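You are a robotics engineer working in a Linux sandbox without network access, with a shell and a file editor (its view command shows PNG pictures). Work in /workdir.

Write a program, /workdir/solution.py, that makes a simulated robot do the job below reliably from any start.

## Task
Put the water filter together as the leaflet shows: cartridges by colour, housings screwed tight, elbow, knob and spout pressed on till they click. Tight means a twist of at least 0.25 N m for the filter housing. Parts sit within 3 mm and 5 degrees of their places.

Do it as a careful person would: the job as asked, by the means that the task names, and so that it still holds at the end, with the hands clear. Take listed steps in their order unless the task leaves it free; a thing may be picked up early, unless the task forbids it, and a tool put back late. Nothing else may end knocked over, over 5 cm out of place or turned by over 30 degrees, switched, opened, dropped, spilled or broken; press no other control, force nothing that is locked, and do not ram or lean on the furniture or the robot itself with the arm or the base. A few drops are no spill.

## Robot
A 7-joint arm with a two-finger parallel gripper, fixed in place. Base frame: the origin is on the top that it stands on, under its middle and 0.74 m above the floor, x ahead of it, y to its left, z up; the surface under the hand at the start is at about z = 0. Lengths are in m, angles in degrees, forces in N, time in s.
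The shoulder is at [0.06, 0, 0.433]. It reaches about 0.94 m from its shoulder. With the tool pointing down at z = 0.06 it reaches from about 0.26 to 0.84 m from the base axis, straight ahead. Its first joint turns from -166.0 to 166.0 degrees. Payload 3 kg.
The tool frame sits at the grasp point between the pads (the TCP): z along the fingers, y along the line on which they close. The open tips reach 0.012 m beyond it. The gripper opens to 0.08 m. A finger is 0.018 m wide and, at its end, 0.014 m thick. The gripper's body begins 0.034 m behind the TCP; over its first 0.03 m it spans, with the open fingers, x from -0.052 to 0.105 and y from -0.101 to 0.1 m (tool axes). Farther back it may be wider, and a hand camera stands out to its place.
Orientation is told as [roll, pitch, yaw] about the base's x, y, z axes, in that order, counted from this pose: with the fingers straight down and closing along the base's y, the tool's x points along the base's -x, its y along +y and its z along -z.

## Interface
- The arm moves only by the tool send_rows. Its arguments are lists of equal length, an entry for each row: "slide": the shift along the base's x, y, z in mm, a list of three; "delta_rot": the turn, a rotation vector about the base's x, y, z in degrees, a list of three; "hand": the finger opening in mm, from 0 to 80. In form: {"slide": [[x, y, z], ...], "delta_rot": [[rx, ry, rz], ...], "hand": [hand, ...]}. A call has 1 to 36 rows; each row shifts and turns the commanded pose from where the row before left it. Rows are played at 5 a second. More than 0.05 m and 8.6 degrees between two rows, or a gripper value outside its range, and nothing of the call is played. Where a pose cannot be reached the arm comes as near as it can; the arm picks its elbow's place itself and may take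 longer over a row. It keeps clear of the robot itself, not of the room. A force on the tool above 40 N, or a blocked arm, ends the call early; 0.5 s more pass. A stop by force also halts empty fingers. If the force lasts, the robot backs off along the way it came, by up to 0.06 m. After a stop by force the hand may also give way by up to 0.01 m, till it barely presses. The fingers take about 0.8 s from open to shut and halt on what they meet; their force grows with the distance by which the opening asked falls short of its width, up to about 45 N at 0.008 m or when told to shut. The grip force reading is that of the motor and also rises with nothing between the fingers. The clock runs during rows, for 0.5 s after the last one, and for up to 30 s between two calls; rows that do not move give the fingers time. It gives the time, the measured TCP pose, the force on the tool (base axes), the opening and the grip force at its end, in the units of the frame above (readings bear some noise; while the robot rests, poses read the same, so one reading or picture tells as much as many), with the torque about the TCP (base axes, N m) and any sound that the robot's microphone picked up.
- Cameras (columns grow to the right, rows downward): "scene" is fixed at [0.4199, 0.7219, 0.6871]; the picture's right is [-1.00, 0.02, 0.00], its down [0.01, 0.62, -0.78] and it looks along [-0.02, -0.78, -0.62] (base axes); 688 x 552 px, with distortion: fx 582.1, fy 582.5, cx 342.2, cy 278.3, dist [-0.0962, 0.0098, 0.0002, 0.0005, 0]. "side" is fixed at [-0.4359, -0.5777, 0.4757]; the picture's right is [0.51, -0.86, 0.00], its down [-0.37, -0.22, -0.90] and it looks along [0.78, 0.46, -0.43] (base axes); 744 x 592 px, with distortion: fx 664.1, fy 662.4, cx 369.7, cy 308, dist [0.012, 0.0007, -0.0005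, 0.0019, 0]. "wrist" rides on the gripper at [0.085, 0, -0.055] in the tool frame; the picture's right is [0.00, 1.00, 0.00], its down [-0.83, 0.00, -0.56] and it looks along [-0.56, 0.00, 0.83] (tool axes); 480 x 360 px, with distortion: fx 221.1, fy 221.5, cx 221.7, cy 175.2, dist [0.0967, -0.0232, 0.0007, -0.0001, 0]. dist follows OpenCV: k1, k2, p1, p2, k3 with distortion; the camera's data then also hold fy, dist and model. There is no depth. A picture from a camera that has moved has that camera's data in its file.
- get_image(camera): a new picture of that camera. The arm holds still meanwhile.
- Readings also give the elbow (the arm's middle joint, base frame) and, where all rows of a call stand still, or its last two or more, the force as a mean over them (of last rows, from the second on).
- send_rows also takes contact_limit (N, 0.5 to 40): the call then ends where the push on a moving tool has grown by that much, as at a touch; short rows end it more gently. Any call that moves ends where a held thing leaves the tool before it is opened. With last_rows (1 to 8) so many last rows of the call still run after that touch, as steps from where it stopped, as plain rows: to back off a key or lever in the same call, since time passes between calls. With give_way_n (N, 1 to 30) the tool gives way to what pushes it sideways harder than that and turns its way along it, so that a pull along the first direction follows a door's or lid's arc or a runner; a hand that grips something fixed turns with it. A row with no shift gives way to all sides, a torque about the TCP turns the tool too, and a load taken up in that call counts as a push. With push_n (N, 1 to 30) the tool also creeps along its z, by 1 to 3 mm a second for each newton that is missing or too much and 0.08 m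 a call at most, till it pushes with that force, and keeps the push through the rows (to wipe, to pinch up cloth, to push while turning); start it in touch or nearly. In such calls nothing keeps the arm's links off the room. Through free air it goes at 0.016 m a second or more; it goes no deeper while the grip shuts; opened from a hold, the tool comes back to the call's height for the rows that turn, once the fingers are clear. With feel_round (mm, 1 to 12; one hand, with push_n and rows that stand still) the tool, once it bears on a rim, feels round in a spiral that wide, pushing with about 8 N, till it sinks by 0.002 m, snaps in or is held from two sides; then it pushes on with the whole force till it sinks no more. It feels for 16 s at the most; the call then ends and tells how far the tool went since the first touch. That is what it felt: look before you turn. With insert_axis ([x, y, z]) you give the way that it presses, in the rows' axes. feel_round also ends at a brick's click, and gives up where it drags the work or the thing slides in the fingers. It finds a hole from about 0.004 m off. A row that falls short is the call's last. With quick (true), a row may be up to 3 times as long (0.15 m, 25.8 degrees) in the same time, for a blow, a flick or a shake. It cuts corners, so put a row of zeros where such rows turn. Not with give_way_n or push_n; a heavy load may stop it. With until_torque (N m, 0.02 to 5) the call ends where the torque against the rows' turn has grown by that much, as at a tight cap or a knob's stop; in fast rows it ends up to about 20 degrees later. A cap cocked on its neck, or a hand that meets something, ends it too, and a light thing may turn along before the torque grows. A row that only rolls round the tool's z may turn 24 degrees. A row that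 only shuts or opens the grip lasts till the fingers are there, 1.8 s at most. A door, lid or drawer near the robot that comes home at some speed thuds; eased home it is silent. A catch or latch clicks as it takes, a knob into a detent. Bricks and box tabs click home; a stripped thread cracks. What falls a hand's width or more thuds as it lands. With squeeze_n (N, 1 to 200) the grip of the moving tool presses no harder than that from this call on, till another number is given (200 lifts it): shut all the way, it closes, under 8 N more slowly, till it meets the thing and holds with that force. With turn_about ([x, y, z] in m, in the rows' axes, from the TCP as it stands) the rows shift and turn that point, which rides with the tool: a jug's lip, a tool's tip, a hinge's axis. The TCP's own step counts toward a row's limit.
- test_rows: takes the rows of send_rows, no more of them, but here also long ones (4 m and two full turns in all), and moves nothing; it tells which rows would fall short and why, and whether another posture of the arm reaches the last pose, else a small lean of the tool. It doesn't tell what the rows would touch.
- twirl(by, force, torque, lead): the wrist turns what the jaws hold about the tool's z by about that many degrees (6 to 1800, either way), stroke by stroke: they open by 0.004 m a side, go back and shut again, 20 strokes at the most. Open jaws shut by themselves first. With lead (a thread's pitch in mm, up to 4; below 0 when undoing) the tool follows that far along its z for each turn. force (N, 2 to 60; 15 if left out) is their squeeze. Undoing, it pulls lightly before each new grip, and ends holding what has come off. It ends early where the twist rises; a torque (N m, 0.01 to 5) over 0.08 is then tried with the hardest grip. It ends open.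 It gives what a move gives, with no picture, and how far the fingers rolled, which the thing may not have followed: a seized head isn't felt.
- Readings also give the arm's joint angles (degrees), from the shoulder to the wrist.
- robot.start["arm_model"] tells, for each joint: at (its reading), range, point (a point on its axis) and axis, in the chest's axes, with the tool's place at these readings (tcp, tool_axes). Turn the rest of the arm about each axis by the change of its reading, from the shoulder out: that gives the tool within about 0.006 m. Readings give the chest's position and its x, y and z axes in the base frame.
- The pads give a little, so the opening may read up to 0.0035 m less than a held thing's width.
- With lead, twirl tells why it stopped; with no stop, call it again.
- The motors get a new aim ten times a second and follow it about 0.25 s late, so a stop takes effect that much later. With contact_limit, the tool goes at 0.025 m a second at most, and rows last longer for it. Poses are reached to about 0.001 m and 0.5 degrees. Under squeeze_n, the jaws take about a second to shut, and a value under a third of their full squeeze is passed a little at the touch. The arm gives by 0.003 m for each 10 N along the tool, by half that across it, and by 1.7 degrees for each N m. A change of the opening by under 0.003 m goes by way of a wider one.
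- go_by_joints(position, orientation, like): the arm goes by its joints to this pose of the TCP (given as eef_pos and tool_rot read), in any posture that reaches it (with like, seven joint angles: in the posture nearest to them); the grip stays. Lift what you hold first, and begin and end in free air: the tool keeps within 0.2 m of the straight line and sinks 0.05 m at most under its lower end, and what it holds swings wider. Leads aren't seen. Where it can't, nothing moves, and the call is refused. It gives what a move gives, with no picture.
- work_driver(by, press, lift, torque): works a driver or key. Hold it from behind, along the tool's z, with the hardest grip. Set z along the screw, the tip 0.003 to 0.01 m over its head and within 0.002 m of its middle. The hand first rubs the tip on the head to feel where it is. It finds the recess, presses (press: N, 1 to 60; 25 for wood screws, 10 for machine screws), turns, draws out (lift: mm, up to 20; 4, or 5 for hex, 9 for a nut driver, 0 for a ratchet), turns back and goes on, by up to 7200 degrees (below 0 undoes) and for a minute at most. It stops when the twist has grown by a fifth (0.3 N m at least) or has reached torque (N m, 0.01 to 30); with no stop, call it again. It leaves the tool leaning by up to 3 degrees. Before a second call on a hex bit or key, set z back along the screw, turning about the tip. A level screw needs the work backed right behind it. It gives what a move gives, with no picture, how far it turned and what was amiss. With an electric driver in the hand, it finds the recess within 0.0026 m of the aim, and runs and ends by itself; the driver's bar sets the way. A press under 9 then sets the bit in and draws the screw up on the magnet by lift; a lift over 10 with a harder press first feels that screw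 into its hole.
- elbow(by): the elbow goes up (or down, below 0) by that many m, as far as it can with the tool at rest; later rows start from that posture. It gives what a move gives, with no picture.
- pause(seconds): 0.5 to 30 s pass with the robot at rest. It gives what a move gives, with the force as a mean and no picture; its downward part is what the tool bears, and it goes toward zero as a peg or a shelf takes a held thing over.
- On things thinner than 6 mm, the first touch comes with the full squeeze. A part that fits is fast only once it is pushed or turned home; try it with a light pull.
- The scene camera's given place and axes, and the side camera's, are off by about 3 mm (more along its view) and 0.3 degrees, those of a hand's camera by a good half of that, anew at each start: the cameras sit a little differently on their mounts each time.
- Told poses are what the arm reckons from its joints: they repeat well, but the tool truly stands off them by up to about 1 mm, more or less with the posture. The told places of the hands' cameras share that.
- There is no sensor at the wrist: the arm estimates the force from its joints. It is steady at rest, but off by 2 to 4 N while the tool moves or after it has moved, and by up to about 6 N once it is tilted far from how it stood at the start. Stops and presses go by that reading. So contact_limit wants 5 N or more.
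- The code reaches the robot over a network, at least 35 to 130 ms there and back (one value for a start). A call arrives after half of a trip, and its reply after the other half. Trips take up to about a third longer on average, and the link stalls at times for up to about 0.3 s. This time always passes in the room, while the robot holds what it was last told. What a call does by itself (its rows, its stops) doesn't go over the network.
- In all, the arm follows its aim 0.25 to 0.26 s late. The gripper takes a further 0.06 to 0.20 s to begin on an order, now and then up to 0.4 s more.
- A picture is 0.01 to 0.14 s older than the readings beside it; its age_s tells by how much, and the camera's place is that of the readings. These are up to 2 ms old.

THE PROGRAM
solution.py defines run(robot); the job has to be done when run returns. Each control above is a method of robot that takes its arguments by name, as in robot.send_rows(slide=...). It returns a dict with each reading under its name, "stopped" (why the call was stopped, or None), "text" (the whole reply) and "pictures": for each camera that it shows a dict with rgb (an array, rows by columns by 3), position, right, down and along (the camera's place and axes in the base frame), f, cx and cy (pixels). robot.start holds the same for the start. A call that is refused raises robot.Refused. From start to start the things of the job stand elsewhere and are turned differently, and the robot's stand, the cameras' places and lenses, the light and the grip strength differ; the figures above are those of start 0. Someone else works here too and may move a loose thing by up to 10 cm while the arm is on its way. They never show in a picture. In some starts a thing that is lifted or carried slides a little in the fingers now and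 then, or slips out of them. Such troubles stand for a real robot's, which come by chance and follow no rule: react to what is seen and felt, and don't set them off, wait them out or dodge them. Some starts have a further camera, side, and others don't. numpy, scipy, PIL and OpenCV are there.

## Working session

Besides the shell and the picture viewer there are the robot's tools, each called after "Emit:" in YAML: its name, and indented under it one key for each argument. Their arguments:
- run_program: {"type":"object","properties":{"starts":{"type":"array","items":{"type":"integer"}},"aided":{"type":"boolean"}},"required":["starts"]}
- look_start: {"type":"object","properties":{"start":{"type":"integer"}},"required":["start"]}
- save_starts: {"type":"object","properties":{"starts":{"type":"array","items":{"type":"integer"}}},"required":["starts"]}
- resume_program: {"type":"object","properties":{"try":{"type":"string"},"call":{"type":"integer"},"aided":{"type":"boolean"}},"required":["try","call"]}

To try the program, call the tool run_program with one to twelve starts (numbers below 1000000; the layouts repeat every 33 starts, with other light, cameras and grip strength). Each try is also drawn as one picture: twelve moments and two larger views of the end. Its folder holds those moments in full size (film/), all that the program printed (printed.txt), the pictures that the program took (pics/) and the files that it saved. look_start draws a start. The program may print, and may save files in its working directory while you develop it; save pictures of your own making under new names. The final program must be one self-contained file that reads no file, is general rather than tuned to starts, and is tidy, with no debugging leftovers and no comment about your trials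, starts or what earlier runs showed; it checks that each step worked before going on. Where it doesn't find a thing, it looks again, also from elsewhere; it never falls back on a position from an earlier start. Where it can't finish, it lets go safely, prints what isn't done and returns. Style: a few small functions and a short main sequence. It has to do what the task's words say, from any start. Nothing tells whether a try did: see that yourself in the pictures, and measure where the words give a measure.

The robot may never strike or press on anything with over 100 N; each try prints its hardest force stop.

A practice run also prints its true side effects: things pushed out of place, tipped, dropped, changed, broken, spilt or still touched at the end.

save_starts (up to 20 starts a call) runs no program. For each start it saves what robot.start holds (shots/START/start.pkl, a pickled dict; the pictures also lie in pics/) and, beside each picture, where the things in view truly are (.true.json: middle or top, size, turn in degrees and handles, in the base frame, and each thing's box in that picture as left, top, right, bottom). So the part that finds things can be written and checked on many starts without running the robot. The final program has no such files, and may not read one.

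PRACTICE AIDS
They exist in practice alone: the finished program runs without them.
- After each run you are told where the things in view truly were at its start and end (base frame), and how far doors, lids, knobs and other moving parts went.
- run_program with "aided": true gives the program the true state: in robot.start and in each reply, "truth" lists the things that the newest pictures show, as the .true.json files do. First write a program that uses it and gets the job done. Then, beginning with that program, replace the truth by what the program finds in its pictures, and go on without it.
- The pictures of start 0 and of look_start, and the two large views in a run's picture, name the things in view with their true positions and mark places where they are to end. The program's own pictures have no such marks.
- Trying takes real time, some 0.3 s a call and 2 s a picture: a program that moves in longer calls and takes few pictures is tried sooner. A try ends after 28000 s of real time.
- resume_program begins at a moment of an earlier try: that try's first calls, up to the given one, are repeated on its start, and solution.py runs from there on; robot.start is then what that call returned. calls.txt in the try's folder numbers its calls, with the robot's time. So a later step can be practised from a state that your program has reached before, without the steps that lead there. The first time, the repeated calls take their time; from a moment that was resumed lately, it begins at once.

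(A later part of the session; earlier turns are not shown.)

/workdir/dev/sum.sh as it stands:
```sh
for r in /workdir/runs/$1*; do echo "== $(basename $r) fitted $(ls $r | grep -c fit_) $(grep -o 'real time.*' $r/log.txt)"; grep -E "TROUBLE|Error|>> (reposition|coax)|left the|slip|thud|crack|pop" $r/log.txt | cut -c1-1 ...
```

Emit:
run_program:
  starts: [102,108,109,120,128,131,122,111,129,132,119,104]
  aided: true

```text
start 102: the program ran to its end; ended at 1376 s after 824 calls; force stops 1, the hardest at 40 N; side effects: none; picture: runs/025_start102/film.png
truly, at the start (base frame, m): filter base middle [0.24, 0.243, 0.032], turned -89.0 degrees; housing seal middle [0.175, -0.002, 0.018], turned -90.0 degrees; white sediment cartridge middle [0.25, 0.5, 0.048], turned 147.0 degrees; cartridge stopper middle [0.41, 0.119, 0.012], turned 91.0 degrees; housing seal middle [0.265, -0.002, 0.018], turned -90.0 degrees; black carbon cartridge middle [0.388, 0.412, 0.048], turned 43.0 degrees; cartridge stopper middle [0.447, -0.09, 0.012], turned 74.0 degrees; housing seal middle [0.355, -0.002, 0.018], turned -90.0 degrees; orange ceramic cartridge middle [-0.006, 0.397, 0.048], turned 15.0 degrees; cartridge stopper middle [0.349, 0.15, 0.012], turned -27.0 degrees; inlet screen middle [-0.007, -0.159, 0.014], turned 91.0 degrees; filter housing middle [0.125, 0.626, 0.065], turned -105.0 degrees; filter housing middle [0.152, 0.47, 0.065], turned -91.0 degrees; filter housing middle [0.416, 0.536, 0.065], turned -46.0 degrees; inlet elbow middle [0.262, -0.147, 0.026], turned 147.0 degrees; swan neck spout middle [0.37, -0.092, 0.102], turned 180.0 degrees
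truly, at the end (base frame, m): filter base middle [0.211, 0.344, 0.032], turned -53.0 degrees; housing seal middle [0.171, 0.421, 0.034], turned -93.0 degrees; white sediment cartridge middle [0.171, 0.421, 0.096], turned -48.0 degrees; cartridge stopper middle [0.222, 0.351, 0.146], turned 157.0 degrees; housing seal middle [0.222, 0.353, 0.034], turned -63.0 degrees; black carbon cartridge middle [0.222, 0.352, 0.096], turned 98.0 degrees; cartridge stopper middle [0.274, 0.283, 0.146], turned 153.0 degrees; housing seal middle [0.274, 0.284, 0.034], turned -64.0 degrees; orange ceramic cartridge middle [0.274, 0.283, 0.096], turned -106.0 degrees; cartridge stopper middle [0.171, 0.421, 0.146], turned 60.0 degrees; inlet screen middle [0.131, 0.471, 0.052], turned -79.0 degrees; filter housing middle [0.222, 0.353, 0.101], turned -93.0 degrees; filter housing middle [0.171, 0.421, 0.101], turned -35.0 degrees; filter housing middle [0.274, 0.284, 0.101], turned 166.0 degrees; inlet elbow middle [0.138, 0.477, 0.063], turned -54.0 degrees; swan neck spout middle [0.29, 0.215, 0.123], turned -53.0 degrees
The filter is put together.

start 108: the program ran to its end; ended at 1598 s after 935 calls; force stops 0; side effects: none; picture: runs/025_start108/film.png
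truly, at the start (base frame, m): filter base middle [0.212, 0.162, 0.032], turned -84.0 degrees; housing seal middle [0.174, -0.089, 0.018], turned -87.0 degrees; white sediment cartridge middle [0.334, 0.319, 0.048], turned 82.0 degrees; cartridge stopper middle [0.246, -0.218, 0.02], turned -125.0 degrees; housing seal middle [0.264, -0.085, 0.018], turned -87.0 degrees; black carbon cartridge middle [0.361, 0.241, 0.048], turned -147.0 degrees; cartridge stopper middle [0.305, -0.193, 0.02], turned -115.0 degrees; housing seal middle [0.354, -0.081, 0.018], turned -87.0 degrees; orange ceramic cartridge middle [0.171, 0.401, 0.048], turned 57.0 degrees; cartridge stopper middle [0.371, -0.317, 0.012], turned 37.0 degrees; inlet screen middle [0.282, -0.308, 0.014], turned -10.0 degrees; filter housing middle [0.037, 0.476, 0.065], turned 136.0 degrees; filter housing middle [0.186, 0.497, 0.065], turned -124.0 degrees; filter housing middle [0.407, 0.495, 0.065], turned 138.0 degrees; inlet elbow middle [0.172, -0.29, 0.014], turned -151.0 degrees; swan neck spout middle [0.374, -0.17, 0.102], turned -177.0 degrees
truly, at the end (base frame, m): filter base middle [0.34, 0.249, 0.032], turned -84.0 degrees; housing seal middle [0.345, 0.336, 0.034], turned 33.0 degrees; white sediment cartridge middle [0.345, 0.336, 0.096], turned 67.0 degrees; cartridge stopper middle [0.345, 0.335, 0.146], turned -42.0 degrees; housing seal middle [0.354, 0.25, 0.034], turned -54.0 degrees; black carbon cartridge middle [0.354, 0.25, 0.096], turned -78.0 degrees; cartridge stopper middle [0.354, 0.249, 0.146], turned 17.0 degrees; housing seal middle [0.363, 0.165, 0.034], turned -56.0 degrees; orange ceramic cartridge middle [0.363, 0.164, 0.096], turned 75.0 degrees; cartridge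 stopper middle [0.363, 0.164, 0.146], turned 146.0 degrees; inlet screen middle [0.336, 0.398, 0.052], turned 93.0 degrees; filter housing middle [0.345, 0.336, 0.101], turned 133.0 degrees; filter housing middle [0.354, 0.25, 0.101], turned -167.0 degrees; filter housing middle [0.363, 0.165, 0.101], turned 147.0 degrees; inlet elbow middle [0.345, 0.4, 0.063], turned -85.0 degrees; swan neck spout middle [0.342, 0.099, 0.123], turned -86.0 degrees
The filter is put together.

start 109: the program ran to its end; ended at 1791 s after 1018 calls; force stops 9, the hardest at 60 N; side effects: none; picture: runs/025_start109/film.png
truly, at the start (base frame, m): filter base middle [0.309, 0.133, 0.032], turned -92.0 degrees; housing seal middle [0.146, -0.156, 0.018], turned -91.0 degrees; white sediment cartridge middle [0.239, 0.375, 0.048], turned 72.0 degrees; cartridge stopper middle [0.443, -0.047, 0.012], turned 155.0 degrees; housing seal middle [0.236, -0.157, 0.018], turned -91.0 degrees; black carbon cartridge middle [0.542, 0.364, 0.048], turned 105.0 degrees; cartridge stopper middle [0.409, -0.332, 0.012], turned -5.0 degrees; housing seal middle [0.326, -0.159, 0.018], turned -91.0 degrees; orange ceramic cartridge middle [0.104, 0.362, 0.048], turned 85.0 degrees; cartridge stopper middle [0.416, 0.167, 0.012], turned -23.0 degrees; inlet screen middle [0.113, -0.294, 0.022], turned 62.0 degrees; filter housing middle [0.162, 0.489, 0.065], turned -105.0 degrees; filter housing middle [0.396, 0.405, 0.065], turned 178.0 degrees; filter housing middle [0.465, 0.5, 0.065], turned 85.0 degrees; inlet elbow middle [0.209, -0.323, 0.024], turned 2.0 degrees; swan neck spout middle [0.34, -0.25, 0.102], turned 179.0 degrees
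truly, at the end (base frame, m): filter base middle [0.384, 0.167, 0.032], turned -83.0 degrees; housing seal middle [0.388, 0.254, 0.034], turned -51.0 degrees; white sediment cartridge middle [0.388, 0.255, 0.096], turned -19.0 degrees; cartridge stopper middle [0.388, 0.255, 0.146], turned -129.0 degrees; housing seal middle [0.398, 0.169, 0.034], turned -61.0 degrees; black carbon cartridge middle [0.398, 0.169, 0.096], turned 173.0 degrees; cartridge stopper middle [0.408, 0.084, 0.146], turned -55.0 degrees; housing seal middle [0.409, 0.083, 0.034], turned -95.0 degrees; orange ceramic cartridge middle [0.409, 0.084, 0.096], turned -26.0 degrees; cartridge stopper middle [0.398, 0.169, 0.146], turned -36.0 degrees; inlet screen middle [0.379, 0.318, 0.052], turned -134.0 degrees; filter housing middle [0.388, 0.254, 0.101], turned -80.0 degrees; filter housing middle [0.398, 0.169, 0.101], turned -163.0 degrees; filter housing middle [0.408, 0.083, 0.101], turned -179.0 degrees; inlet elbow middle [0.387, 0.319, 0.063], turned -83.0 degrees; swan neck spout middle [0.388, 0.017, 0.123], turned -85.0 degrees
Attempt 1: the hand was stopped: stopped in row 1: the force on the tool passed its limit at 40 N (the readings are from after the stop); the commanded pose is now the measured one.
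Attempt 2: the arm was stopped: the force on the tool passed its limit at 44 N (the readings are from after the stop); the commanded pose is now the measured one.
Attempt 1: the hand was stopped: stopped in row 6: the held thing left the tool; the commanded pose is now the measured one.
Attempt 1: the arm was stopped: the held thing left the tool; the commanded pose is now the measured one.
The filter is put together.

start 120: the program ran to its end; ended at 3055 s after 2003 calls; force stops 1, the hardest at 40 N; side effects: none; picture: runs/025_start120/film.png
truly, at the start (base frame, m): filter base middle [0.244, 0.15, 0.032], turned -92.0 degrees; housing seal middle [0.175, -0.102, 0.018], turned -90.0 degrees; white sediment cartridge middle [0.228, 0.4, 0.048], turned 175.0 degrees; cartridge stopper middle [0.054, -0.196, 0.012], turned 161.0 degrees; housing seal middle [0.265, -0.102, 0.018], turned -90.0 degrees; black carbon cartridge middle [0.309, 0.392, 0.048], turned 109.0 degrees; cartridge stopper middle [0.359, 0.157, 0.012], turned 25.0 degrees; housing seal middle [0.355, -0.102, 0.018], turned -90.0 degrees; orange ceramic cartridge middle [0.069, 0.284, 0.048], turned -86.0 degrees; cartridge stopper middle [0.323, -0.325, 0.012], turned 87.0 degrees; inlet screen middle [0.537, -0.177, 0.014], turned 103.0 degrees; filter housing middle [0.084, 0.441, 0.065], turned -120.0 degrees; filter housing middle [0.232, 0.496, 0.065], turned -159.0 degrees; filter housing middle [0.335, 0.489, 0.065], turned -57.0 degrees; inlet elbow middle [0.242, -0.315, 0.018], turned 44.0 degrees; swan neck spout middle [0.37, -0.192, 0.102], turned 180.0 degrees
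truly, at the end (base frame, m): filter base middle [0.223, 0.314, 0.032], turned -46.0 degrees; housing seal middle [0.174, 0.387, 0.034], turned 36.0 degrees; white sediment cartridge middle [0.175, 0.386, 0.096], turned -170.0 degrees; cartridge stopper middle [0.175, 0.386, 0.146], turned -80.0 degrees; housing seal middle [0.234, 0.325, 0.034], turned -19.0 degrees; black carbon cartridge middle [0.233, 0.324, 0.096], turned 121.0 degrees; cartridge stopper middle [0.233, 0.323, 0.146], turned 137.0 degrees; housing seal middle [0.293, 0.262, 0.034], turned -67.0 degrees; orange ceramic cartridge middle [0.292, 0.262, 0.096], turned -159.0 degrees; cartridge stopper middle [0.292, 0.262, 0.146], turned 167.0 degrees; inlet screen middle [0.129, 0.431, 0.052], turned -96.0 degrees; filter housing middle [0.174, 0.386, 0.101], turned 133.0 degrees; filter housing middle [0.233, 0.324, 0.101], turned 71.0 degrees; filter housing middle [0.293, 0.262, 0.101], turned -107.0 degrees; inlet elbow middle [0.135, 0.438, 0.063], turned -47.0 degrees; swan neck spout middle [0.284, 0.191, 0.024], turned -78.0 degrees
Attempt 1: the elbow does not click.
Attempt 2: the elbow does not click.
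Attempt 3: the elbow does not click.
Attempt 1: the spout does not click.
Attempt 2: no spout was found.
Attempt 3: no spout was found.
Attempt 4: no spout was found.
Attempt 5: no spout was found.
Attempt 6: no spout was found.
Attempt 7: no spout was found.
Stopped, as too many attempts have failed. Not fitted: spout

start 128: the program ran to its end; ended at 1257 s after 734 calls; force stops 0; side effects: none; picture: runs/025_start128/film.png
truly, at the start (base frame, m): filter base middle [0.294, 0.395, 0.032], turned -94.0 degrees; housing seal middle [0.182, 0.137, 0.018], turned -93.0 degrees; white sediment cartridge middle [0.176, 0.519, 0.048], turned -116.0 degrees; cartridge stopper middle [0.447, 0.032, 0.012], turned -85.0 degrees; housing seal middle [0.272, 0.132, 0.018], turned -93.0 degrees; black carbon cartridge middle [0.38, 0.663, 0.048], turned 82.0 degrees; cartridge stopper middle [0.461, 0.355, 0.012], turned -177.0 degrees; housing seal middle [0.362, 0.127, 0.018], turned -93.0 degrees; orange ceramic cartridge middle [0.088, 0.553, 0.048], turned -57.0 degrees; cartridge stopper middle [0.55, 0.098, 0.012], turned 15.0 degrees; inlet screen middle [0.302, 0.057, 0.022], turned -162.0 degrees; filter housing middle [0.094, 0.662, 0.065], turned 143.0 degrees; filter housing middle [0.196, 0.738, 0.065], turned 138.0 degrees; filter housing middle [0.319, 0.766, 0.065], turned 156.0 degrees; inlet elbow middle [0.178, -0.016, 0.026], turned 75.0 degrees; swan neck spout middle [0.372, 0.036, 0.102], turned 177.0 degrees
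truly, at the end (base frame, m): filter base middle [0.293, 0.393, 0.032], turned -94.0 degrees; housing seal middle [0.313, 0.478, 0.034], turned -88.0 degrees; white sediment cartridge middle [0.313, 0.477, 0.096], turned 137.0 degrees; cartridge stopper middle [0.313, 0.477, 0.146], turned -21.0 degrees; housing seal middle [0.307, 0.392, 0.034], turned -65.0 degrees; black carbon cartridge middle [0.307, 0.392, 0.096], turned 113.0 degrees; cartridge stopper middle [0.301, 0.306, 0.146], turned -170.0 degrees; housing seal middle [0.301, 0.306, 0.034], turned 8.0 degrees; orange ceramic cartridge middle [0.3, 0.306, 0.096], turned 46.0 degrees; cartridge stopper middle [0.307, 0.392, 0.146], turned 125.0 degrees; inlet screen middle [0.316, 0.541, 0.052], turned 93.0 degrees; filter housing middle [0.313, 0.477, 0.101], turned 137.0 degrees; filter housing middle [0.307, 0.392, 0.101], turned -141.0 degrees; filter housing middle [0.301, 0.306, 0.101], turned -67.0 degrees; inlet elbow middle [0.325, 0.541, 0.063], turned -95.0 degrees; swan neck spout middle [0.268, 0.244, 0.123], turned -94.0 degrees
The filter is put together.

start 131: the program ran to its end; ended at 1573 s after 931 calls; force stops 3, the hardest at 40 N; side effects: none; picture: runs/025_start131/film.png
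truly, at the start (base frame, m): filter base middle [0.312, 0.153, 0.032], turned -75.0 degrees; housing seal middle [0.171, -0.096, 0.018], turned -89.0 degrees; white sediment cartridge middle [0.264, 0.4, 0.048], turned -140.0 degrees; cartridge stopper middle [0.074, -0.31, 0.012], turned -146.0 degrees; housing seal middle [0.261, -0.095, 0.018], turned -89.0 degrees; black carbon cartridge middle [0.411, 0.423, 0.048], turned 86.0 degrees; cartridge stopper middle [0.31, -0.192, 0.02], turned 36.0 degrees; housing seal middle [0.351, -0.093, 0.018], turned -89.0 degrees; orange ceramic cartridge middle [0.085, 0.277, 0.048], turned -103.0 degrees; cartridge stopper middle [0.497, -0.14, 0.012], turned -148.0 degrees; inlet screen middle [0.49, -0.3, 0.014], turned -111.0 degrees; filter housing middle [0.089, 0.446, 0.065], turned -23.0 degrees; filter housing middle [0.3, 0.482, 0.065], turned 112.0 degrees; filter housing middle [0.449, 0.511, 0.065], turned 14.0 degrees; inlet elbow middle [0.301, -0.282, 0.014], turned -35.0 degrees; swan neck spout middle [0.367, -0.183, 0.102], turned -179.0 degrees
truly, at the end (base frame, m): filter base middle [0.357, 0.21, 0.032], turned -91.0 degrees; housing seal middle [0.372, 0.296, 0.034], turned 41.0 degrees; white sediment cartridge middle [0.372, 0.296, 0.096], turned 50.0 degrees; cartridge stopper middle [0.371, 0.209, 0.146], turned 3.0 degrees; housing seal middle [0.371, 0.21, 0.034], turned -41.0 degrees; black carbon cartridge middle [0.37, 0.209, 0.096], turned 114.0 degrees; cartridge stopper middle [0.372, 0.296, 0.146], turned -154.0 degrees; housing seal middle [0.369, 0.124, 0.034], turned -57.0 degrees; orange ceramic cartridge middle [0.369, 0.123, 0.096], turned 145.0 degrees; cartridge stopper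 middle [0.369, 0.123, 0.146], turned -82.0 degrees; inlet screen middle [0.372, 0.36, 0.052], turned -19.0 degrees; filter housing middle [0.372, 0.295, 0.101], turned -42.0 degrees; filter housing middle [0.371, 0.21, 0.101], turned 106.0 degrees; filter housing middle [0.369, 0.124, 0.101], turned 5.0 degrees; inlet elbow middle [0.38, 0.359, 0.063], turned -92.0 degrees; swan neck spout middle [0.34, 0.06, 0.123], turned -91.0 degrees
The filter is put together.

start 122: the program ran to its end; ended at 1519 s after 902 calls; force stops 2, the hardest at 40 N; side effects: none; picture: runs/025_start122/film.png
truly, at the start (base frame, m): filter base middle [0.291, -0.024, 0.032], turned -140.0 degrees; housing seal middle [0.081, -0.159, 0.018], turned -137.0 degrees; white sediment cartridge middle [0.47, 0.108, 0.048], turned 153.0 degrees; cartridge stopper middle [0.348, -0.232, 0.012], turned 69.0 degrees; housing seal middle [0.142, -0.225, 0.018], turned -137.0 degrees; black carbon cartridge middle [0.643, 0.029, 0.048], turned 137.0 degrees; cartridge stopper middle [0.086, -0.472, 0.012], turned 56.0 degrees; housing seal middle [0.204, -0.291, 0.018], turned -137.0 degrees; orange ceramic cartridge middle [0.328, 0.206, 0.048], turned -168.0 degrees; cartridge stopper middle [0.442, -0.083, 0.012], turned -34.0 degrees; inlet screen middle [0.415, -0.195, 0.014], turned -159.0 degrees; filter housing middle [0.474, 0.237, 0.065], turned -15.0 degrees; filter housing middle [0.575, 0.194, 0.065], turned -108.0 degrees; filter housing middle [0.753, 0.141, 0.065], turned -112.0 degrees; inlet elbow middle [-0.128, -0.272, 0.018], turned 81.0 degrees; swan neck spout middle [0.148, -0.363, 0.102], turned 133.0 degrees
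truly, at the end (base frame, m): filter base middle [0.44, -0.018, 0.032], turned -133.0 degrees; housing seal middle [0.508, 0.036, 0.034], turned -83.0 degrees; white sediment cartridge middle [0.508, 0.036, 0.096], turned -148.0 degrees; cartridge stopper middle [0.45, -0.027, 0.146], turned 119.0 degrees; housing seal middle [0.45, -0.027, 0.034], turned -93.0 degrees; black carbon cartridge middle [0.45, -0.027, 0.096], turned -174.0 degrees; cartridge stopper middle [0.391, -0.09, 0.146], turned 138.0 degrees; housing seal middle [0.391, -0.091, 0.034], turned -151.0 degrees; orange ceramic cartridge middle [0.392, -0.09, 0.096], turned 69.0 degrees; cartridge stopper middle [0.508, 0.036, 0.146], turned -30.0 degrees; inlet screen middle [0.551, 0.085, 0.052], turned -140.0 degrees; filter housing middle [0.509, 0.036, 0.101], turned 66.0 degrees; filter housing middle [0.45, -0.027, 0.101], turned -136.0 degrees; filter housing middle [0.392, -0.09, 0.101], turned -131.0 degrees; inlet elbow middle [0.557, 0.078, 0.063], turned -133.0 degrees; swan neck spout middle [0.328, -0.118, 0.123], turned -134.0 degrees
The filter is put together.

start 111: the program ran to its end; ended at 3192 s after 1953 calls; force stops 0; side effects: none; picture: runs/025_start111/film.png
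truly, at the start (base frame, m): filter base middle [0.143, 0.275, 0.032], turned -44.0 degrees; housing seal middle [0.275, 0.071, 0.018], turned -47.0 degrees; white sediment cartridge middle [-0.034, 0.447, 0.048], turned 59.0 degrees; cartridge stopper middle [0.439, 0.119, 0.02], turned -19.0 degrees; housing seal middle [0.341, 0.133, 0.018], turned -47.0 degrees; black carbon cartridge middle [0.174, 0.44, 0.048], turned -12.0 degrees; cartridge stopper middle [0.547, 0.27, 0.012], turned -136.0 degrees; housing seal middle [0.407, 0.194, 0.018], turned -47.0 degrees; orange ceramic cartridge middle [-0.012, 0.255, 0.048], turned 164.0 degrees; cartridge stopper middle [0.341, 0.288, 0.012], turned -55.0 degrees; inlet screen middle [0.564, 0.152, 0.014], turned -169.0 degrees; filter housing middle [-0.131, 0.323, 0.065], turned 72.0 degrees; filter housing middle [0.038, 0.543, 0.065], turned -32.0 degrees; filter housing middle [0.07, 0.695, 0.065], turned -28.0 degrees; inlet elbow middle [0.204, -0.115, 0.018], turned -100.0 degrees; swan neck spout middle [0.48, 0.139, 0.102], turned -137.0 degrees
truly, at the end (base frame, m): filter base middle [0.137, 0.329, 0.032], turned -3.0 degrees; housing seal middle [0.052, 0.348, 0.034], turned 3.0 degrees; white sediment cartridge middle [0.052, 0.347, 0.096], turned 64.0 degrees; cartridge stopper middle [0.253, 0.284, 0.045], turned 8.0 degrees; housing seal middle [0.138, 0.343, 0.034], turned 10.0 degrees; black carbon cartridge middle [0.137, 0.343, 0.096], turned -66.0 degrees; cartridge stopper middle [0.224, 0.338, 0.146], turned -91.0 degrees; housing seal middle [0.224, 0.338, 0.034], turned 26.0 degrees; orange ceramic cartridge middle [0.224, 0.338, 0.096], turned 105.0 degrees; cartridge stopper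 middle [0.137, 0.343, 0.146], turned -14.0 degrees; inlet screen middle [-0.011, 0.349, 0.052], turned -55.0 degrees; filter housing middle [0.052, 0.348, 0.101], turned 61.0 degrees; filter housing middle [0.138, 0.343, 0.101], turned -48.0 degrees; filter housing middle [0.224, 0.338, 0.101], turned 165.0 degrees; inlet elbow middle [-0.011, 0.358, 0.063], turned -3.0 degrees; swan neck spout middle [0.32, 0.305, 0.013], turned 115.0 degrees
Attempt 1: something is in the fingers' way.
Attempt 1: the arm was stopped: the held thing left the tool; the commanded pose is now the measured one.
Attempt 2: the grip missed the stopper.
Attempt 3: the grip missed the stopper.
Attempt 1: the elbow is not where it was.
Attempt 1: the spout does not click.
Attempt 2: no spout was found.
Attempt 3: no spout was found.
Attempt 4: no spout was found.
Attempt 5: no spout was found.
Attempt 6: no spout was found.
Attempt 7: no spout was found.
Stopped, as too many attempts have failed. Not fitted: spout

start 129: the program ran to its end; ended at 1928 s after 1099 calls; force stops 1, the hardest at 40 N; side effects: none; picture: runs/025_start129/film.png
truly, at the start (base frame, m): filter base middle [0.303, -0.099, 0.032], turned -134.0 degrees; housing seal middle [0.087, -0.231, 0.018], turned -135.0 degrees; white sediment cartridge middle [0.445, 0.077, 0.048], turned 98.0 degrees; cartridge stopper middle [0.116, -0.541, 0.012], turned -80.0 degrees; housing seal middle [0.151, -0.295, 0.018], turned -135.0 degrees; black carbon cartridge middle [0.46, -0.123, 0.048], turned -94.0 degrees; cartridge stopper middle [0.313, -0.438, 0.012], turned 82.0 degrees; housing seal middle [0.214, -0.359, 0.018], turned -135.0 degrees; orange ceramic cartridge middle [0.316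, 0.216, 0.048], turned -101.0 degrees; cartridge stopper middle [0.288, -0.316, 0.012], turned 135.0 degrees; inlet screen middle [0.291, -0.574, 0.014], turned 138.0 degrees; filter housing middle [0.398, 0.144, 0.065], turned -32.0 degrees; filter housing middle [0.539, 0.172, 0.065], turned -169.0 degrees; filter housing middle [0.678, 0.041, 0.065], turned -96.0 degrees; inlet elbow middle [-0.071, -0.185, 0.018], turned 18.0 degrees; swan neck spout middle [0.161, -0.433, 0.102], turned 135.0 degrees
truly, at the end (base frame, m): filter base middle [0.367, -0.116, 0.032], turned -107.0 degrees; housing seal middle [0.405, -0.037, 0.034], turned -13.0 degrees; white sediment cartridge middle [0.404, -0.037, 0.096], turned 88.0 degrees; cartridge stopper middle [0.355, -0.202, 0.146], turned -34.0 degrees; housing seal middle [0.38, -0.119, 0.034], turned 144.0 degrees; black carbon cartridge middle [0.381, -0.12, 0.096], turned -152.0 degrees; cartridge stopper middle [0.38, -0.12, 0.146], turned 138.0 degrees; housing seal middle [0.356, -0.202, 0.034], turned -178.0 degrees; orange ceramic cartridge middle [0.355, -0.202, 0.096], turned 102.0 degrees; cartridge stopper middle [0.404, -0.037, 0.146], turned -146.0 degrees; inlet screen middle [0.421, 0.024, 0.052], turned -45.0 degrees; filter housing middle [0.405, -0.037, 0.101], turned -46.0 degrees; filter housing middle [0.38, -0.12, 0.101], turned 136.0 degrees; filter housing middle [0.356, -0.202, 0.101], turned 169.0 degrees; inlet elbow middle [0.43, 0.023, 0.063], turned -105.0 degrees; swan neck spout middle [0.31, -0.256, 0.123], turned -106.0 degrees
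Attempt 1: something is in the fingers' way.
Attempt 2: the hand was stopped: stopped in row 3: the force on the tool passed its limit at 40 N (the readings are from after the stop); the commanded pose is now the measured one.
The filter is put together.

start 132: the program ran to its end; ended at 1393 s after 802 calls; force stops 0; side effects: none; picture: runs/025_start132/film.png
truly, at the start (base frame, m): filter base middle [0.351, -0.005, 0.032], turned -25.0 degrees; housing seal middle [0.141, -0.194, 0.018], turned -137.0 degrees; white sediment cartridge middle [0.525, 0.044, 0.048], turned -72.0 degrees; cartridge stopper middle [0.356, -0.241, 0.012], turned 142.0 degrees; housing seal middle [0.203, -0.26, 0.018], turned -137.0 degrees; black carbon cartridge middle [0.628, 0.0, 0.048], turned -152.0 degrees; cartridge stopper middle [0.069, -0.447, 0.012], turned 48.0 degrees; housing seal middle [0.264, -0.325, 0.018], turned -137.0 degrees; orange ceramic cartridge middle [0.331, 0.256, 0.048], turned -170.0 degrees; cartridge stopper middle [0.242, -0.122, 0.012], turned -38.0 degrees; inlet screen middle [0.123, -0.272, 0.022], turned 2.0 degrees; filter housing middle [0.491, 0.13, 0.065], turned 101.0 degrees; filter housing middle [0.647, 0.179, 0.065], turned 143.0 degrees; filter housing middle [0.758, 0.056, 0.065], turned -171.0 degrees; inlet elbow middle [-0.106, -0.216, 0.018], turned 81.0 degrees; swan neck spout middle [0.209, -0.398, 0.102], turned 133.0 degrees
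truly, at the end (base frame, m): filter base middle [0.4, 0.038, 0.032], turned -72.0 degrees; housing seal middle [0.386, 0.125, 0.034], turned 30.0 degrees; white sediment cartridge middle [0.387, 0.124, 0.096], turned 4.0 degrees; cartridge stopper middle [0.412, 0.043, 0.146], turned -167.0 degrees; housing seal middle [0.413, 0.043, 0.034], turned 144.0 degrees; black carbon cartridge middle [0.413, 0.043, 0.096], turned -61.0 degrees; cartridge stopper middle [0.441, -0.039, 0.146], turned 174.0 degrees; housing seal middle [0.44, -0.039, 0.034], turned -48.0 degrees; orange ceramic cartridge middle [0.441, -0.039, 0.096], turned 111.0 degrees; cartridge stopper middle [0.387, 0.124, 0.146], turned 19.0 degrees; inlet screen middle [0.365, 0.185, 0.052], turned 166.0 degrees; filter housing middle [0.386, 0.124, 0.101], turned 97.0 degrees; filter housing middle [0.413, 0.043, 0.101], turned 128.0 degrees; filter housing middle [0.44, -0.039, 0.101], turned 140.0 degrees; inlet elbow middle [0.373, 0.188, 0.063], turned -70.0 degrees; swan neck spout middle [0.434, -0.108, 0.123], turned -72.0 degrees
The filter is put together.

start 119: the program ran to its end; ended at 1695 s after 1040 calls; force stops 0; side effects: none; picture: runs/025_start119/film.png
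truly, at the start (base frame, m): filter base middle [0.232, 0.139, 0.032], turned 106.0 degrees; housing seal middle [0.157, -0.15, 0.018], turned -86.0 degrees; white sediment cartridge middle [0.422, 0.38, 0.048], turned 154.0 degrees; cartridge stopper middle [0.462, -0.127, 0.012], turned -136.0 degrees; housing seal middle [0.246, -0.144, 0.018], turned -86.0 degrees; black carbon cartridge middle [0.426, 0.279, 0.048], turned -21.0 degrees; cartridge stopper middle [0.29, -0.375, 0.012], turned -133.0 degrees; housing seal middle [0.336, -0.138, 0.018], turned -86.0 degrees; orange ceramic cartridge middle [0.132, 0.369, 0.048], turned 6.0 degrees; cartridge stopper middle [0.457, 0.078, 0.012], turned -24.0 degrees; inlet screen middle [0.452, -0.315, 0.014], turned -95.0 degrees; filter housing middle [0.182, 0.468, 0.065], turned 79.0 degrees; filter housing middle [0.298, 0.484, 0.065], turned 160.0 degrees; filter housing middle [0.5, 0.437, 0.065], turned 8.0 degrees; inlet elbow middle [0.221, -0.283, 0.026], turned -176.0 degrees; swan neck spout middle [0.357, -0.227, 0.102], turned -176.0 degrees
truly, at the end (base frame, m): filter base middle [0.325, 0.245, 0.032], turned 129.0 degrees; housing seal middle [0.368, 0.168, 0.034], turned -47.0 degrees; white sediment cartridge middle [0.369, 0.169, 0.096], turned -112.0 degrees; cartridge stopper middle [0.314, 0.235, 0.146], turned -53.0 degrees; housing seal middle [0.314, 0.235, 0.034], turned -24.0 degrees; black carbon cartridge middle [0.314, 0.235, 0.096], turned 38.0 degrees; cartridge stopper middle [0.26, 0.302, 0.146], turned 5.0 degrees; housing seal middle [0.26, 0.302, 0.034], turned -111.0 degrees; orange ceramic cartridge middle [0.26, 0.302, 0.096], turned 20.0 degrees; cartridge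 stopper middle [0.368, 0.169, 0.146], turned 14.0 degrees; inlet screen middle [0.41, 0.121, 0.052], turned -30.0 degrees; filter housing middle [0.368, 0.169, 0.101], turned -124.0 degrees; filter housing middle [0.314, 0.236, 0.101], turned 152.0 degrees; filter housing middle [0.26, 0.302, 0.101], turned 88.0 degrees; inlet elbow middle [0.404, 0.115, 0.063], turned 131.0 degrees; swan neck spout middle [0.242, 0.369, 0.123], turned 128.0 degrees
Attempt 1: the elbow does not sit right.
Attempt 2: the elbow does not click.
Attempt 3: the elbow is not where it was.
The filter is put together.

start 104: the program ran to its end; ended at 1461 s after 870 calls; force stops 0; side effects: none; picture: runs/025_start104/film.png
truly, at the start (base frame, m): filter base middle [0.23, 0.346, 0.032], turned -91.0 degrees; housing seal middle [0.175, 0.098, 0.018], turned -90.0 degrees; white sediment cartridge middle [0.418, 0.548, 0.048], turned 66.0 degrees; cartridge stopper middle [0.118, 0.405, 0.012], turned 130.0 degrees; housing seal middle [0.265, 0.098, 0.018], turned -90.0 degrees; black carbon cartridge middle [0.374, 0.447, 0.048], turned 161.0 degrees; cartridge stopper middle [0.369, 0.272, 0.012], turned 29.0 degrees; housing seal middle [0.355, 0.098, 0.018], turned -90.0 degrees; orange ceramic cartridge middle [0.005, 0.415, 0.048], turned -165.0 degrees; cartridge stopper middle [0.423, 0.212, 0.012], turned 81.0 degrees; inlet screen middle [0.459, 0.0, 0.014], turned 142.0 degrees; filter housing middle [0.102, 0.697, 0.065], turned 66.0 degrees; filter housing middle [0.253, 0.699, 0.065], turned -111.0 degrees; filter housing middle [0.389, 0.643, 0.065], turned -19.0 degrees; inlet elbow middle [0.213, -0.054, 0.026], turned -92.0 degrees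; swan neck spout middle [0.37, 0.008, 0.102], turned 180.0 degrees
truly, at the end (base frame, m): filter base middle [0.245, 0.375, 0.032], turned -84.0 degrees; housing seal middle [0.25, 0.462, 0.034], turned 24.0 degrees; white sediment cartridge middle [0.249, 0.462, 0.096], turned 179.0 degrees; cartridge stopper middle [0.268, 0.291, 0.145], turned -81.0 degrees; housing seal middle [0.258, 0.376, 0.034], turned -27.0 degrees; black carbon cartridge middle [0.258, 0.376, 0.096], turned -103.0 degrees; cartridge stopper middle [0.249, 0.462, 0.146], turned 65.0 degrees; housing seal middle [0.268, 0.29, 0.034], turned -93.0 degrees; orange ceramic cartridge middle [0.268, 0.291, 0.096], turned 151.0 degrees; cartridge stopper middle [0.258, 0.376, 0.146], turned -57.0 degrees; inlet screen middle [0.24, 0.525, 0.052], turned -150.0 degrees; filter housing middle [0.249, 0.462, 0.101], turned 32.0 degrees; filter housing middle [0.268, 0.291, 0.101], turned 58.0 degrees; filter housing middle [0.259, 0.376, 0.101], turned 5.0 degrees; inlet elbow middle [0.249, 0.526, 0.063], turned -86.0 degrees; swan neck spout middle [0.247, 0.224, 0.123], turned -84.0 degrees
Attempt 1: the arm was stopped: the held thing left the tool; the commanded pose is now the measured one.
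The filter is put together.
```

```bash
cd /workdir; bash dev/sum.sh 025 | grep -v coax_seal | cut -c1-150; grep -c coax_seal runs/025*/log.txt | tr '\n' ' '; grep -h "REFUSED" runs/025*/log.txt | cut -c1-200; grep "passed its limit" runs/025*/log.txt | grep -v TROUBLE | cut -c10-190
```

```text
== 025_start102 fitted 16 real time 2421 cpu 177
 199.3 >> reposition  <housing 152.0 468.0 -0.2 lean 0.2 yaw 0.8 L0.63>   -> <housing 40.0 520.7 0.4 lean 0.2 yaw 50.2 L0.00> (1s)
== 025_start104 fitted 16 real time 2544 cpu 179
 554.9 #369 go_b dq 23 | p 164.5 492.6 232.6 r 1 2 94 F 1 1 -0 w 0.0 heard: thud stopped: the held thing left the tool; 
 554.9 TROUBLE the arm was stopped: the held thing left the tool; the commanded pose is now the measured one
1289.9 >> reposition  <elbow 204.1 -53.8 8.0 lean 0.3 yaw -0.5 L0.64>  -> <elbow -0.0 439.9 -0.4 lean 0.1 yaw -260.2 L0.00> (3s)
== 025_start108 fitted 16 real time 2674 cpu 186
 191.0 >> reposition  <black cartridge 362.1 241.0 -0.5 lean 0.5 yaw -2.1 L0.79>   -> <black cartridge 39.8 339.8 0.6 lean 0.6 yaw
 230.7 >> reposition  <white cartridge 334.2 318.2 -0.0 lean 0.3 yaw -8.2 L0.70>   -> <white cartridge 300.1 499.8 -0.6 lean 0.3 y
 280.5 TROUBLE go_by_joints was refused: it found no way there; nothing moved
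1394.9 >> reposition  <elbow 171.3 -270.7 15.7 lean 89.9 yaw -61.9 L0.61>  -> <elbow 340.4 -340.2 4.2 lean 15.2 yaw 60.1 L0.00> (5
== 025_start109 fitted 16 real time 3065 cpu 283
 195.6 >> reposition  <stopper 415.3 166.7 -0.2 lean 0.1 yaw 10.6 L0.67>   -> <stopper 460.6 -179.6 2.8 lean 0.1 yaw 9.9 L0.00> (2
 221.2 TROUBLE the hand was stopped: stopped in row 1: the force on the tool passed its limit at 40 N (the readings are from after
 227.5 TROUBLE the arm was stopped: the force on the tool passed its limit at 44 N (the readings are from after the stop); the com
 820.4 #496 send -1.1 5.8 70.1 n6 | p 539.3 369.6 155.7 r 0 5 98 F 1 -0 -0 w 0.0 stopped in row 6: the held thing left the tool; 
 820.4 TROUBLE the hand was stopped: stopped in row 6: the held thing left the tool; the commanded pose is now the measured one
1049.2 #661 go_b dq 36 | p 414.8 -368.5 102.3 r 0 30 -79 F 1 -2 -1 w 0.0 stopped: the held thing left the tool; 
1049.2 TROUBLE the arm was stopped: the held thing left the tool; the commanded pose is now the measured one
== 025_start111 fitted 15 real time 4773 cpu 544
 186.2 TROUBLE something is in the fingers' way
 916.9 #558 go_b dq 23 | p 234.4 323.9 247.8 r 4 -9 174 F 0 -0 -2 w 0.0 heard: thud stopped: the held thing left the tool; 
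 916.9 TROUBLE the arm was stopped: the held thing left the tool; the commanded pose is now the measured one
 964.5 TROUBLE the grip missed the stopper
1020.5 TROUBLE the grip missed the stopper
1864.3 TROUBLE the elbow is not where it was
2083.7 TROUBLE the spout does not click
2294.6 TROUBLE no spout was found
2475.4 TROUBLE no spout was found
2655.0 TROUBLE no spout was found
2835.1 TROUBLE no spout was found
3010.3 TROUBLE no spout was found
3188.5 TROUBLE no spout was found
3188.5 TROUBLE too many attempts have failed
== 025_start119 fitted 16 real time 2951 cpu 238
1275.7 TROUBLE the elbow does not sit right
1337.7 #793 send 0.0 0.0 33.0 n3 | p 404.1 113.9 107.0 r 2 -38 124 F 2 0 -2 w 49.4 heard: pop
1350.6 #805 send 0.0 0.0 0.0 n1 | p 404.5 112.5 74.7 r 1 -39 128 F -0 0 -1 w 57.5 heard: pop
1352.2 TROUBLE the elbow does not click
1401.8 TROUBLE the elbow is not where it was
1562.5 #939 send 0.0 0.0 33.0 n3 | p 404.5 112.8 106.0 r 0 50 -50 F 1 0 -0 w 49.1 heard: pop
== 025_start120 fitted 15 real time 4653 cpu 405
 217.0 >> reposition  <white cartridge 226.3 401.0 -1.6 lean 0.5 yaw 5.7 L0.63>   -> <white cartridge 479.7 -100.0 -0.1 lean 0.1 y
 275.0 >> reposition  <housing 83.0 440.7 -2.4 lean 0.2 yaw 3.5 L0.60>   -> <housing 479.4 -239.7 0.2 lean 0.3 yaw -110.0 L0.00> (
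1505.0 TROUBLE the elbow does not click
1584.8 TROUBLE the elbow does not click
1664.4 TROUBLE the elbow does not click
1813.7 #1132 send 0.0 0.0 33.0 n3 | p 127.6 429.8 103.9 r 0 20 -166 F 1 -2 -0 w 31.1 heard: pop
1963.5 TROUBLE the spout does not click
2177.9 TROUBLE no spout was found
2359.0 TROUBLE no spout was found
2530.5 TROUBLE no spout was found
2704.7 TROUBLE no spout was found
2875.4 TROUBLE no spout was found
3051.7 TROUBLE no spout was found
3051.7 TROUBLE too many attempts have failed
== 025_start122 fitted 16 real time 2717 cpu 188
 228.6 >> reposition  <white cartridge 470.8 108.7 -1.5 lean 0.3 yaw 5.0 L0.63>   -> <white cartridge -20.1 -399.6 0.2 lean 0.1 ya
 276.3 >> reposition  <stopper 442.7 -81.8 -0.4 lean 0.1 yaw -9.9 L0.70>   -> <stopper 259.5 120.0 -0.3 lean 0.1 yaw 29.7 L0.00> (
== 025_start128 fitted 16 real time 2265 cpu 156
1180.2 TROUBLE go_by_joints was refused: it found no way there; nothing moved
== 025_start129 fitted 16 real time 3335 cpu 402
 191.6 TROUBLE something is in the fingers' way
 470.6 TROUBLE the hand was stopped: stopped in row 3: the force on the tool passed its limit at 40 N (the readings are from after
== 025_start131 fitted 16 real time 2675 cpu 192
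 208.6 TROUBLE go_by_joints was refused: it found no way there; nothing moved
1343.0 >> reposition  <elbow 282.5 -294.2 16.1 lean 89.7 yaw 54.8 L0.59>  -> <elbow 476.0 -296.3 17.7 lean 89.7 yaw -38.1 L0.00> (
1381.8 >> reposition  <elbow 476.7 -296.5 16.2 lean 90.0 yaw -39.3 L0.00>  -> <elbow 480.4 -321.4 5.5 lean 14.9 yaw 39.8 L0.00> (4
== 025_start132 fitted 16 real time 2467 cpu 172
runs/025_start102/log.txt:2 runs/025_start104/log.txt:2 runs/025_start108/log.txt:2 runs/025_start109/log.txt:2 runs/025_start111/log.txt:3 runs/025_start119/log.txt:3 runs/025_start120/log.txt:3 runs/025_start122/log.txt:4 runs/025_start128/log.txt:1 runs/025_start129/log.txt:3 runs/025_start131/log.txt:5 runs/025_start132/log.txt:3  280.5 REFUSED go_by_joints it found no way there; nothing moved from -97 -1 41 154 -52 61 -144 to -105 18 49 171 -51 24 -145
1180.2 REFUSED go_by_joints it found no way there; nothing moved from 10 -7 -0 152 -24 32 -64 to 43 10 -6 169 -50 -6 11
 208.6 REFUSED go_by_joints it found no way there; nothing moved from -93 -4 37 155 -45 59 -150 to -99 15 43 171 -44 22 -151
start102/log.txt: 310.8 #198 send 0.5 0.5 -10.1 n4 | p 166.8 422.3 60.3 r -0 -0 -173 F 1 -1 2 w 38.1 stopped in row 4: F passed its limit at 40 N (the readings are from after the st
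start109/log.txt: 220.0 #130 send 0.0 0.0 0.0 n1 | p 323.9 133.8 48.0 r 0 10 88 F 1 8 -13 w 45.6 stopped in row 1: F passed its limit at 40 N (the readings are from after the stop);
start109/log.txt: 221.2 #131 send -0.0 0.1 40.1 n5 | p 325.0 130.6 45.5 r 0 10 86 F 2 -8 6 w 46.0 stopped in row 1: F passed its limit at 40 N (the readings are from after the stop)
start109/log.txt: 222.6 #132 send 0.0 0.0 0.0 n1 | p 326.2 127.4 46.2 r 0 9 86 F -4 4 0 w 45.6 stopped in row 1: F passed its limit at 55 N (the readings are from after the stop); 
start109/log.txt: 223.7 #133 send 0.0 0.0 24.0 n5 | p 330.6 126.3 46.2 r -0 9 85 F -3 -5 -9 w 45.2 stopped in row 1: F passed its limit at 60 N (the readings are from after the stop
start109/log.txt: 227.5 #134 go_b dq 41 | p 341.1 105.3 45.7 r -0 7 78 F 9 -1 -16 w 45.6 stopped: F passed its limit at 44 N (the readings are from after the stop); 
start109/log.txt: 228.6 #135 send 0.0 0.0 0.0 n1 | p 344.7 97.8 46.8 r -0 6 76 F 8 -14 -10 w 45.2 stopped in row 1: F passed its limit at 55 N (the readings are from after the stop)
start109/log.txt: 230.3 #136 send 0.0 0.0 28.0 n6 | p 351.8 87.3 45.2 r -0 6 72 F -1 -16 29 w 45.6 stopped in row 1: F passed its limit at 40 N (the readings are from after the stop
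start109/log.txt: 247.7 #148 send 0.0 0.0 0.0 n1 | p 324.4 134.1 47.1 r -0 10 88 F 0 0 2 w 46.0 stopped in row 1: F passed its limit at 40 N (the readings are from after the stop); 
start109/log.txt: 560.8 #313 send -13.3 6.5 -20.6 n7 | p 136.9 -180.5 29.2 r 0 35 -25 F 0 2 -2 w 15.6 stopped in row 7: F passed its limit at 40 N (the readings are from after the s
start120/log.txt: 460.7 #322 send -0.0 -0.2 -9.2 n4 | p 171.1 390.5 60.9 r 0 0 46 F 1 1 3 w 37.9 stopped in row 4: F passed its limit at 40 N (the readings are from after the stop);
start122/log.txt: 386.3 #242 send 1.5 0.1 -0.7 n3 | p 507.5 37.3 45.0 r 0 0 112 F 1 -2 0 w 61.0 stopped in row 2: F passed its limit at 40 N (the readings are from after the stop); 
start122/log.txt: 561.9 #378 send -0.2 0.7 -19.8 n7 | p 393.5 -89.2 49.2 r 0 -0 1 F 1 -1 0 w 48.7 stopped in row 7: F passed its limit at 40 N (the readings are from after the stop)
start129/log.txt: 470.6 #248 send 27.1 27.4 -45.8 n3 | p 297.5 -125.7 75.2 r 0 -40 46 F -2 -1 2 w 57.0 stopped in row 3: F passed its limit at 40 N (the readings are from after the 
start131/log.txt: 282.8 #171 send -2.1 -1.6 -11.5 n4 | p 371.8 296.5 60.7 r 0 0 117 F -0 1 1 w 37.7 stopped in row 4: F passed its limit at 40 N (the readings are from after the sto
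start131/log.txt: 420.7 #271 send 0.4 0.3 -10.5 n4 | p 371.5 210.4 60.5 r 0 0 112 F 1 1 4 w 38.1 stopped in row 4: F passed its limit at 40 N (the readings are from after the stop);
start131/log.txt: 492.3 #327 send 0.0 0.9 -9.7 n4 | p 371.9 124.6 60.7 r 0 0 42 F 0 1 -0 w 38.4 stopped in row 4: F passed its limit at 40 N (the readings are from after the stop); 
```

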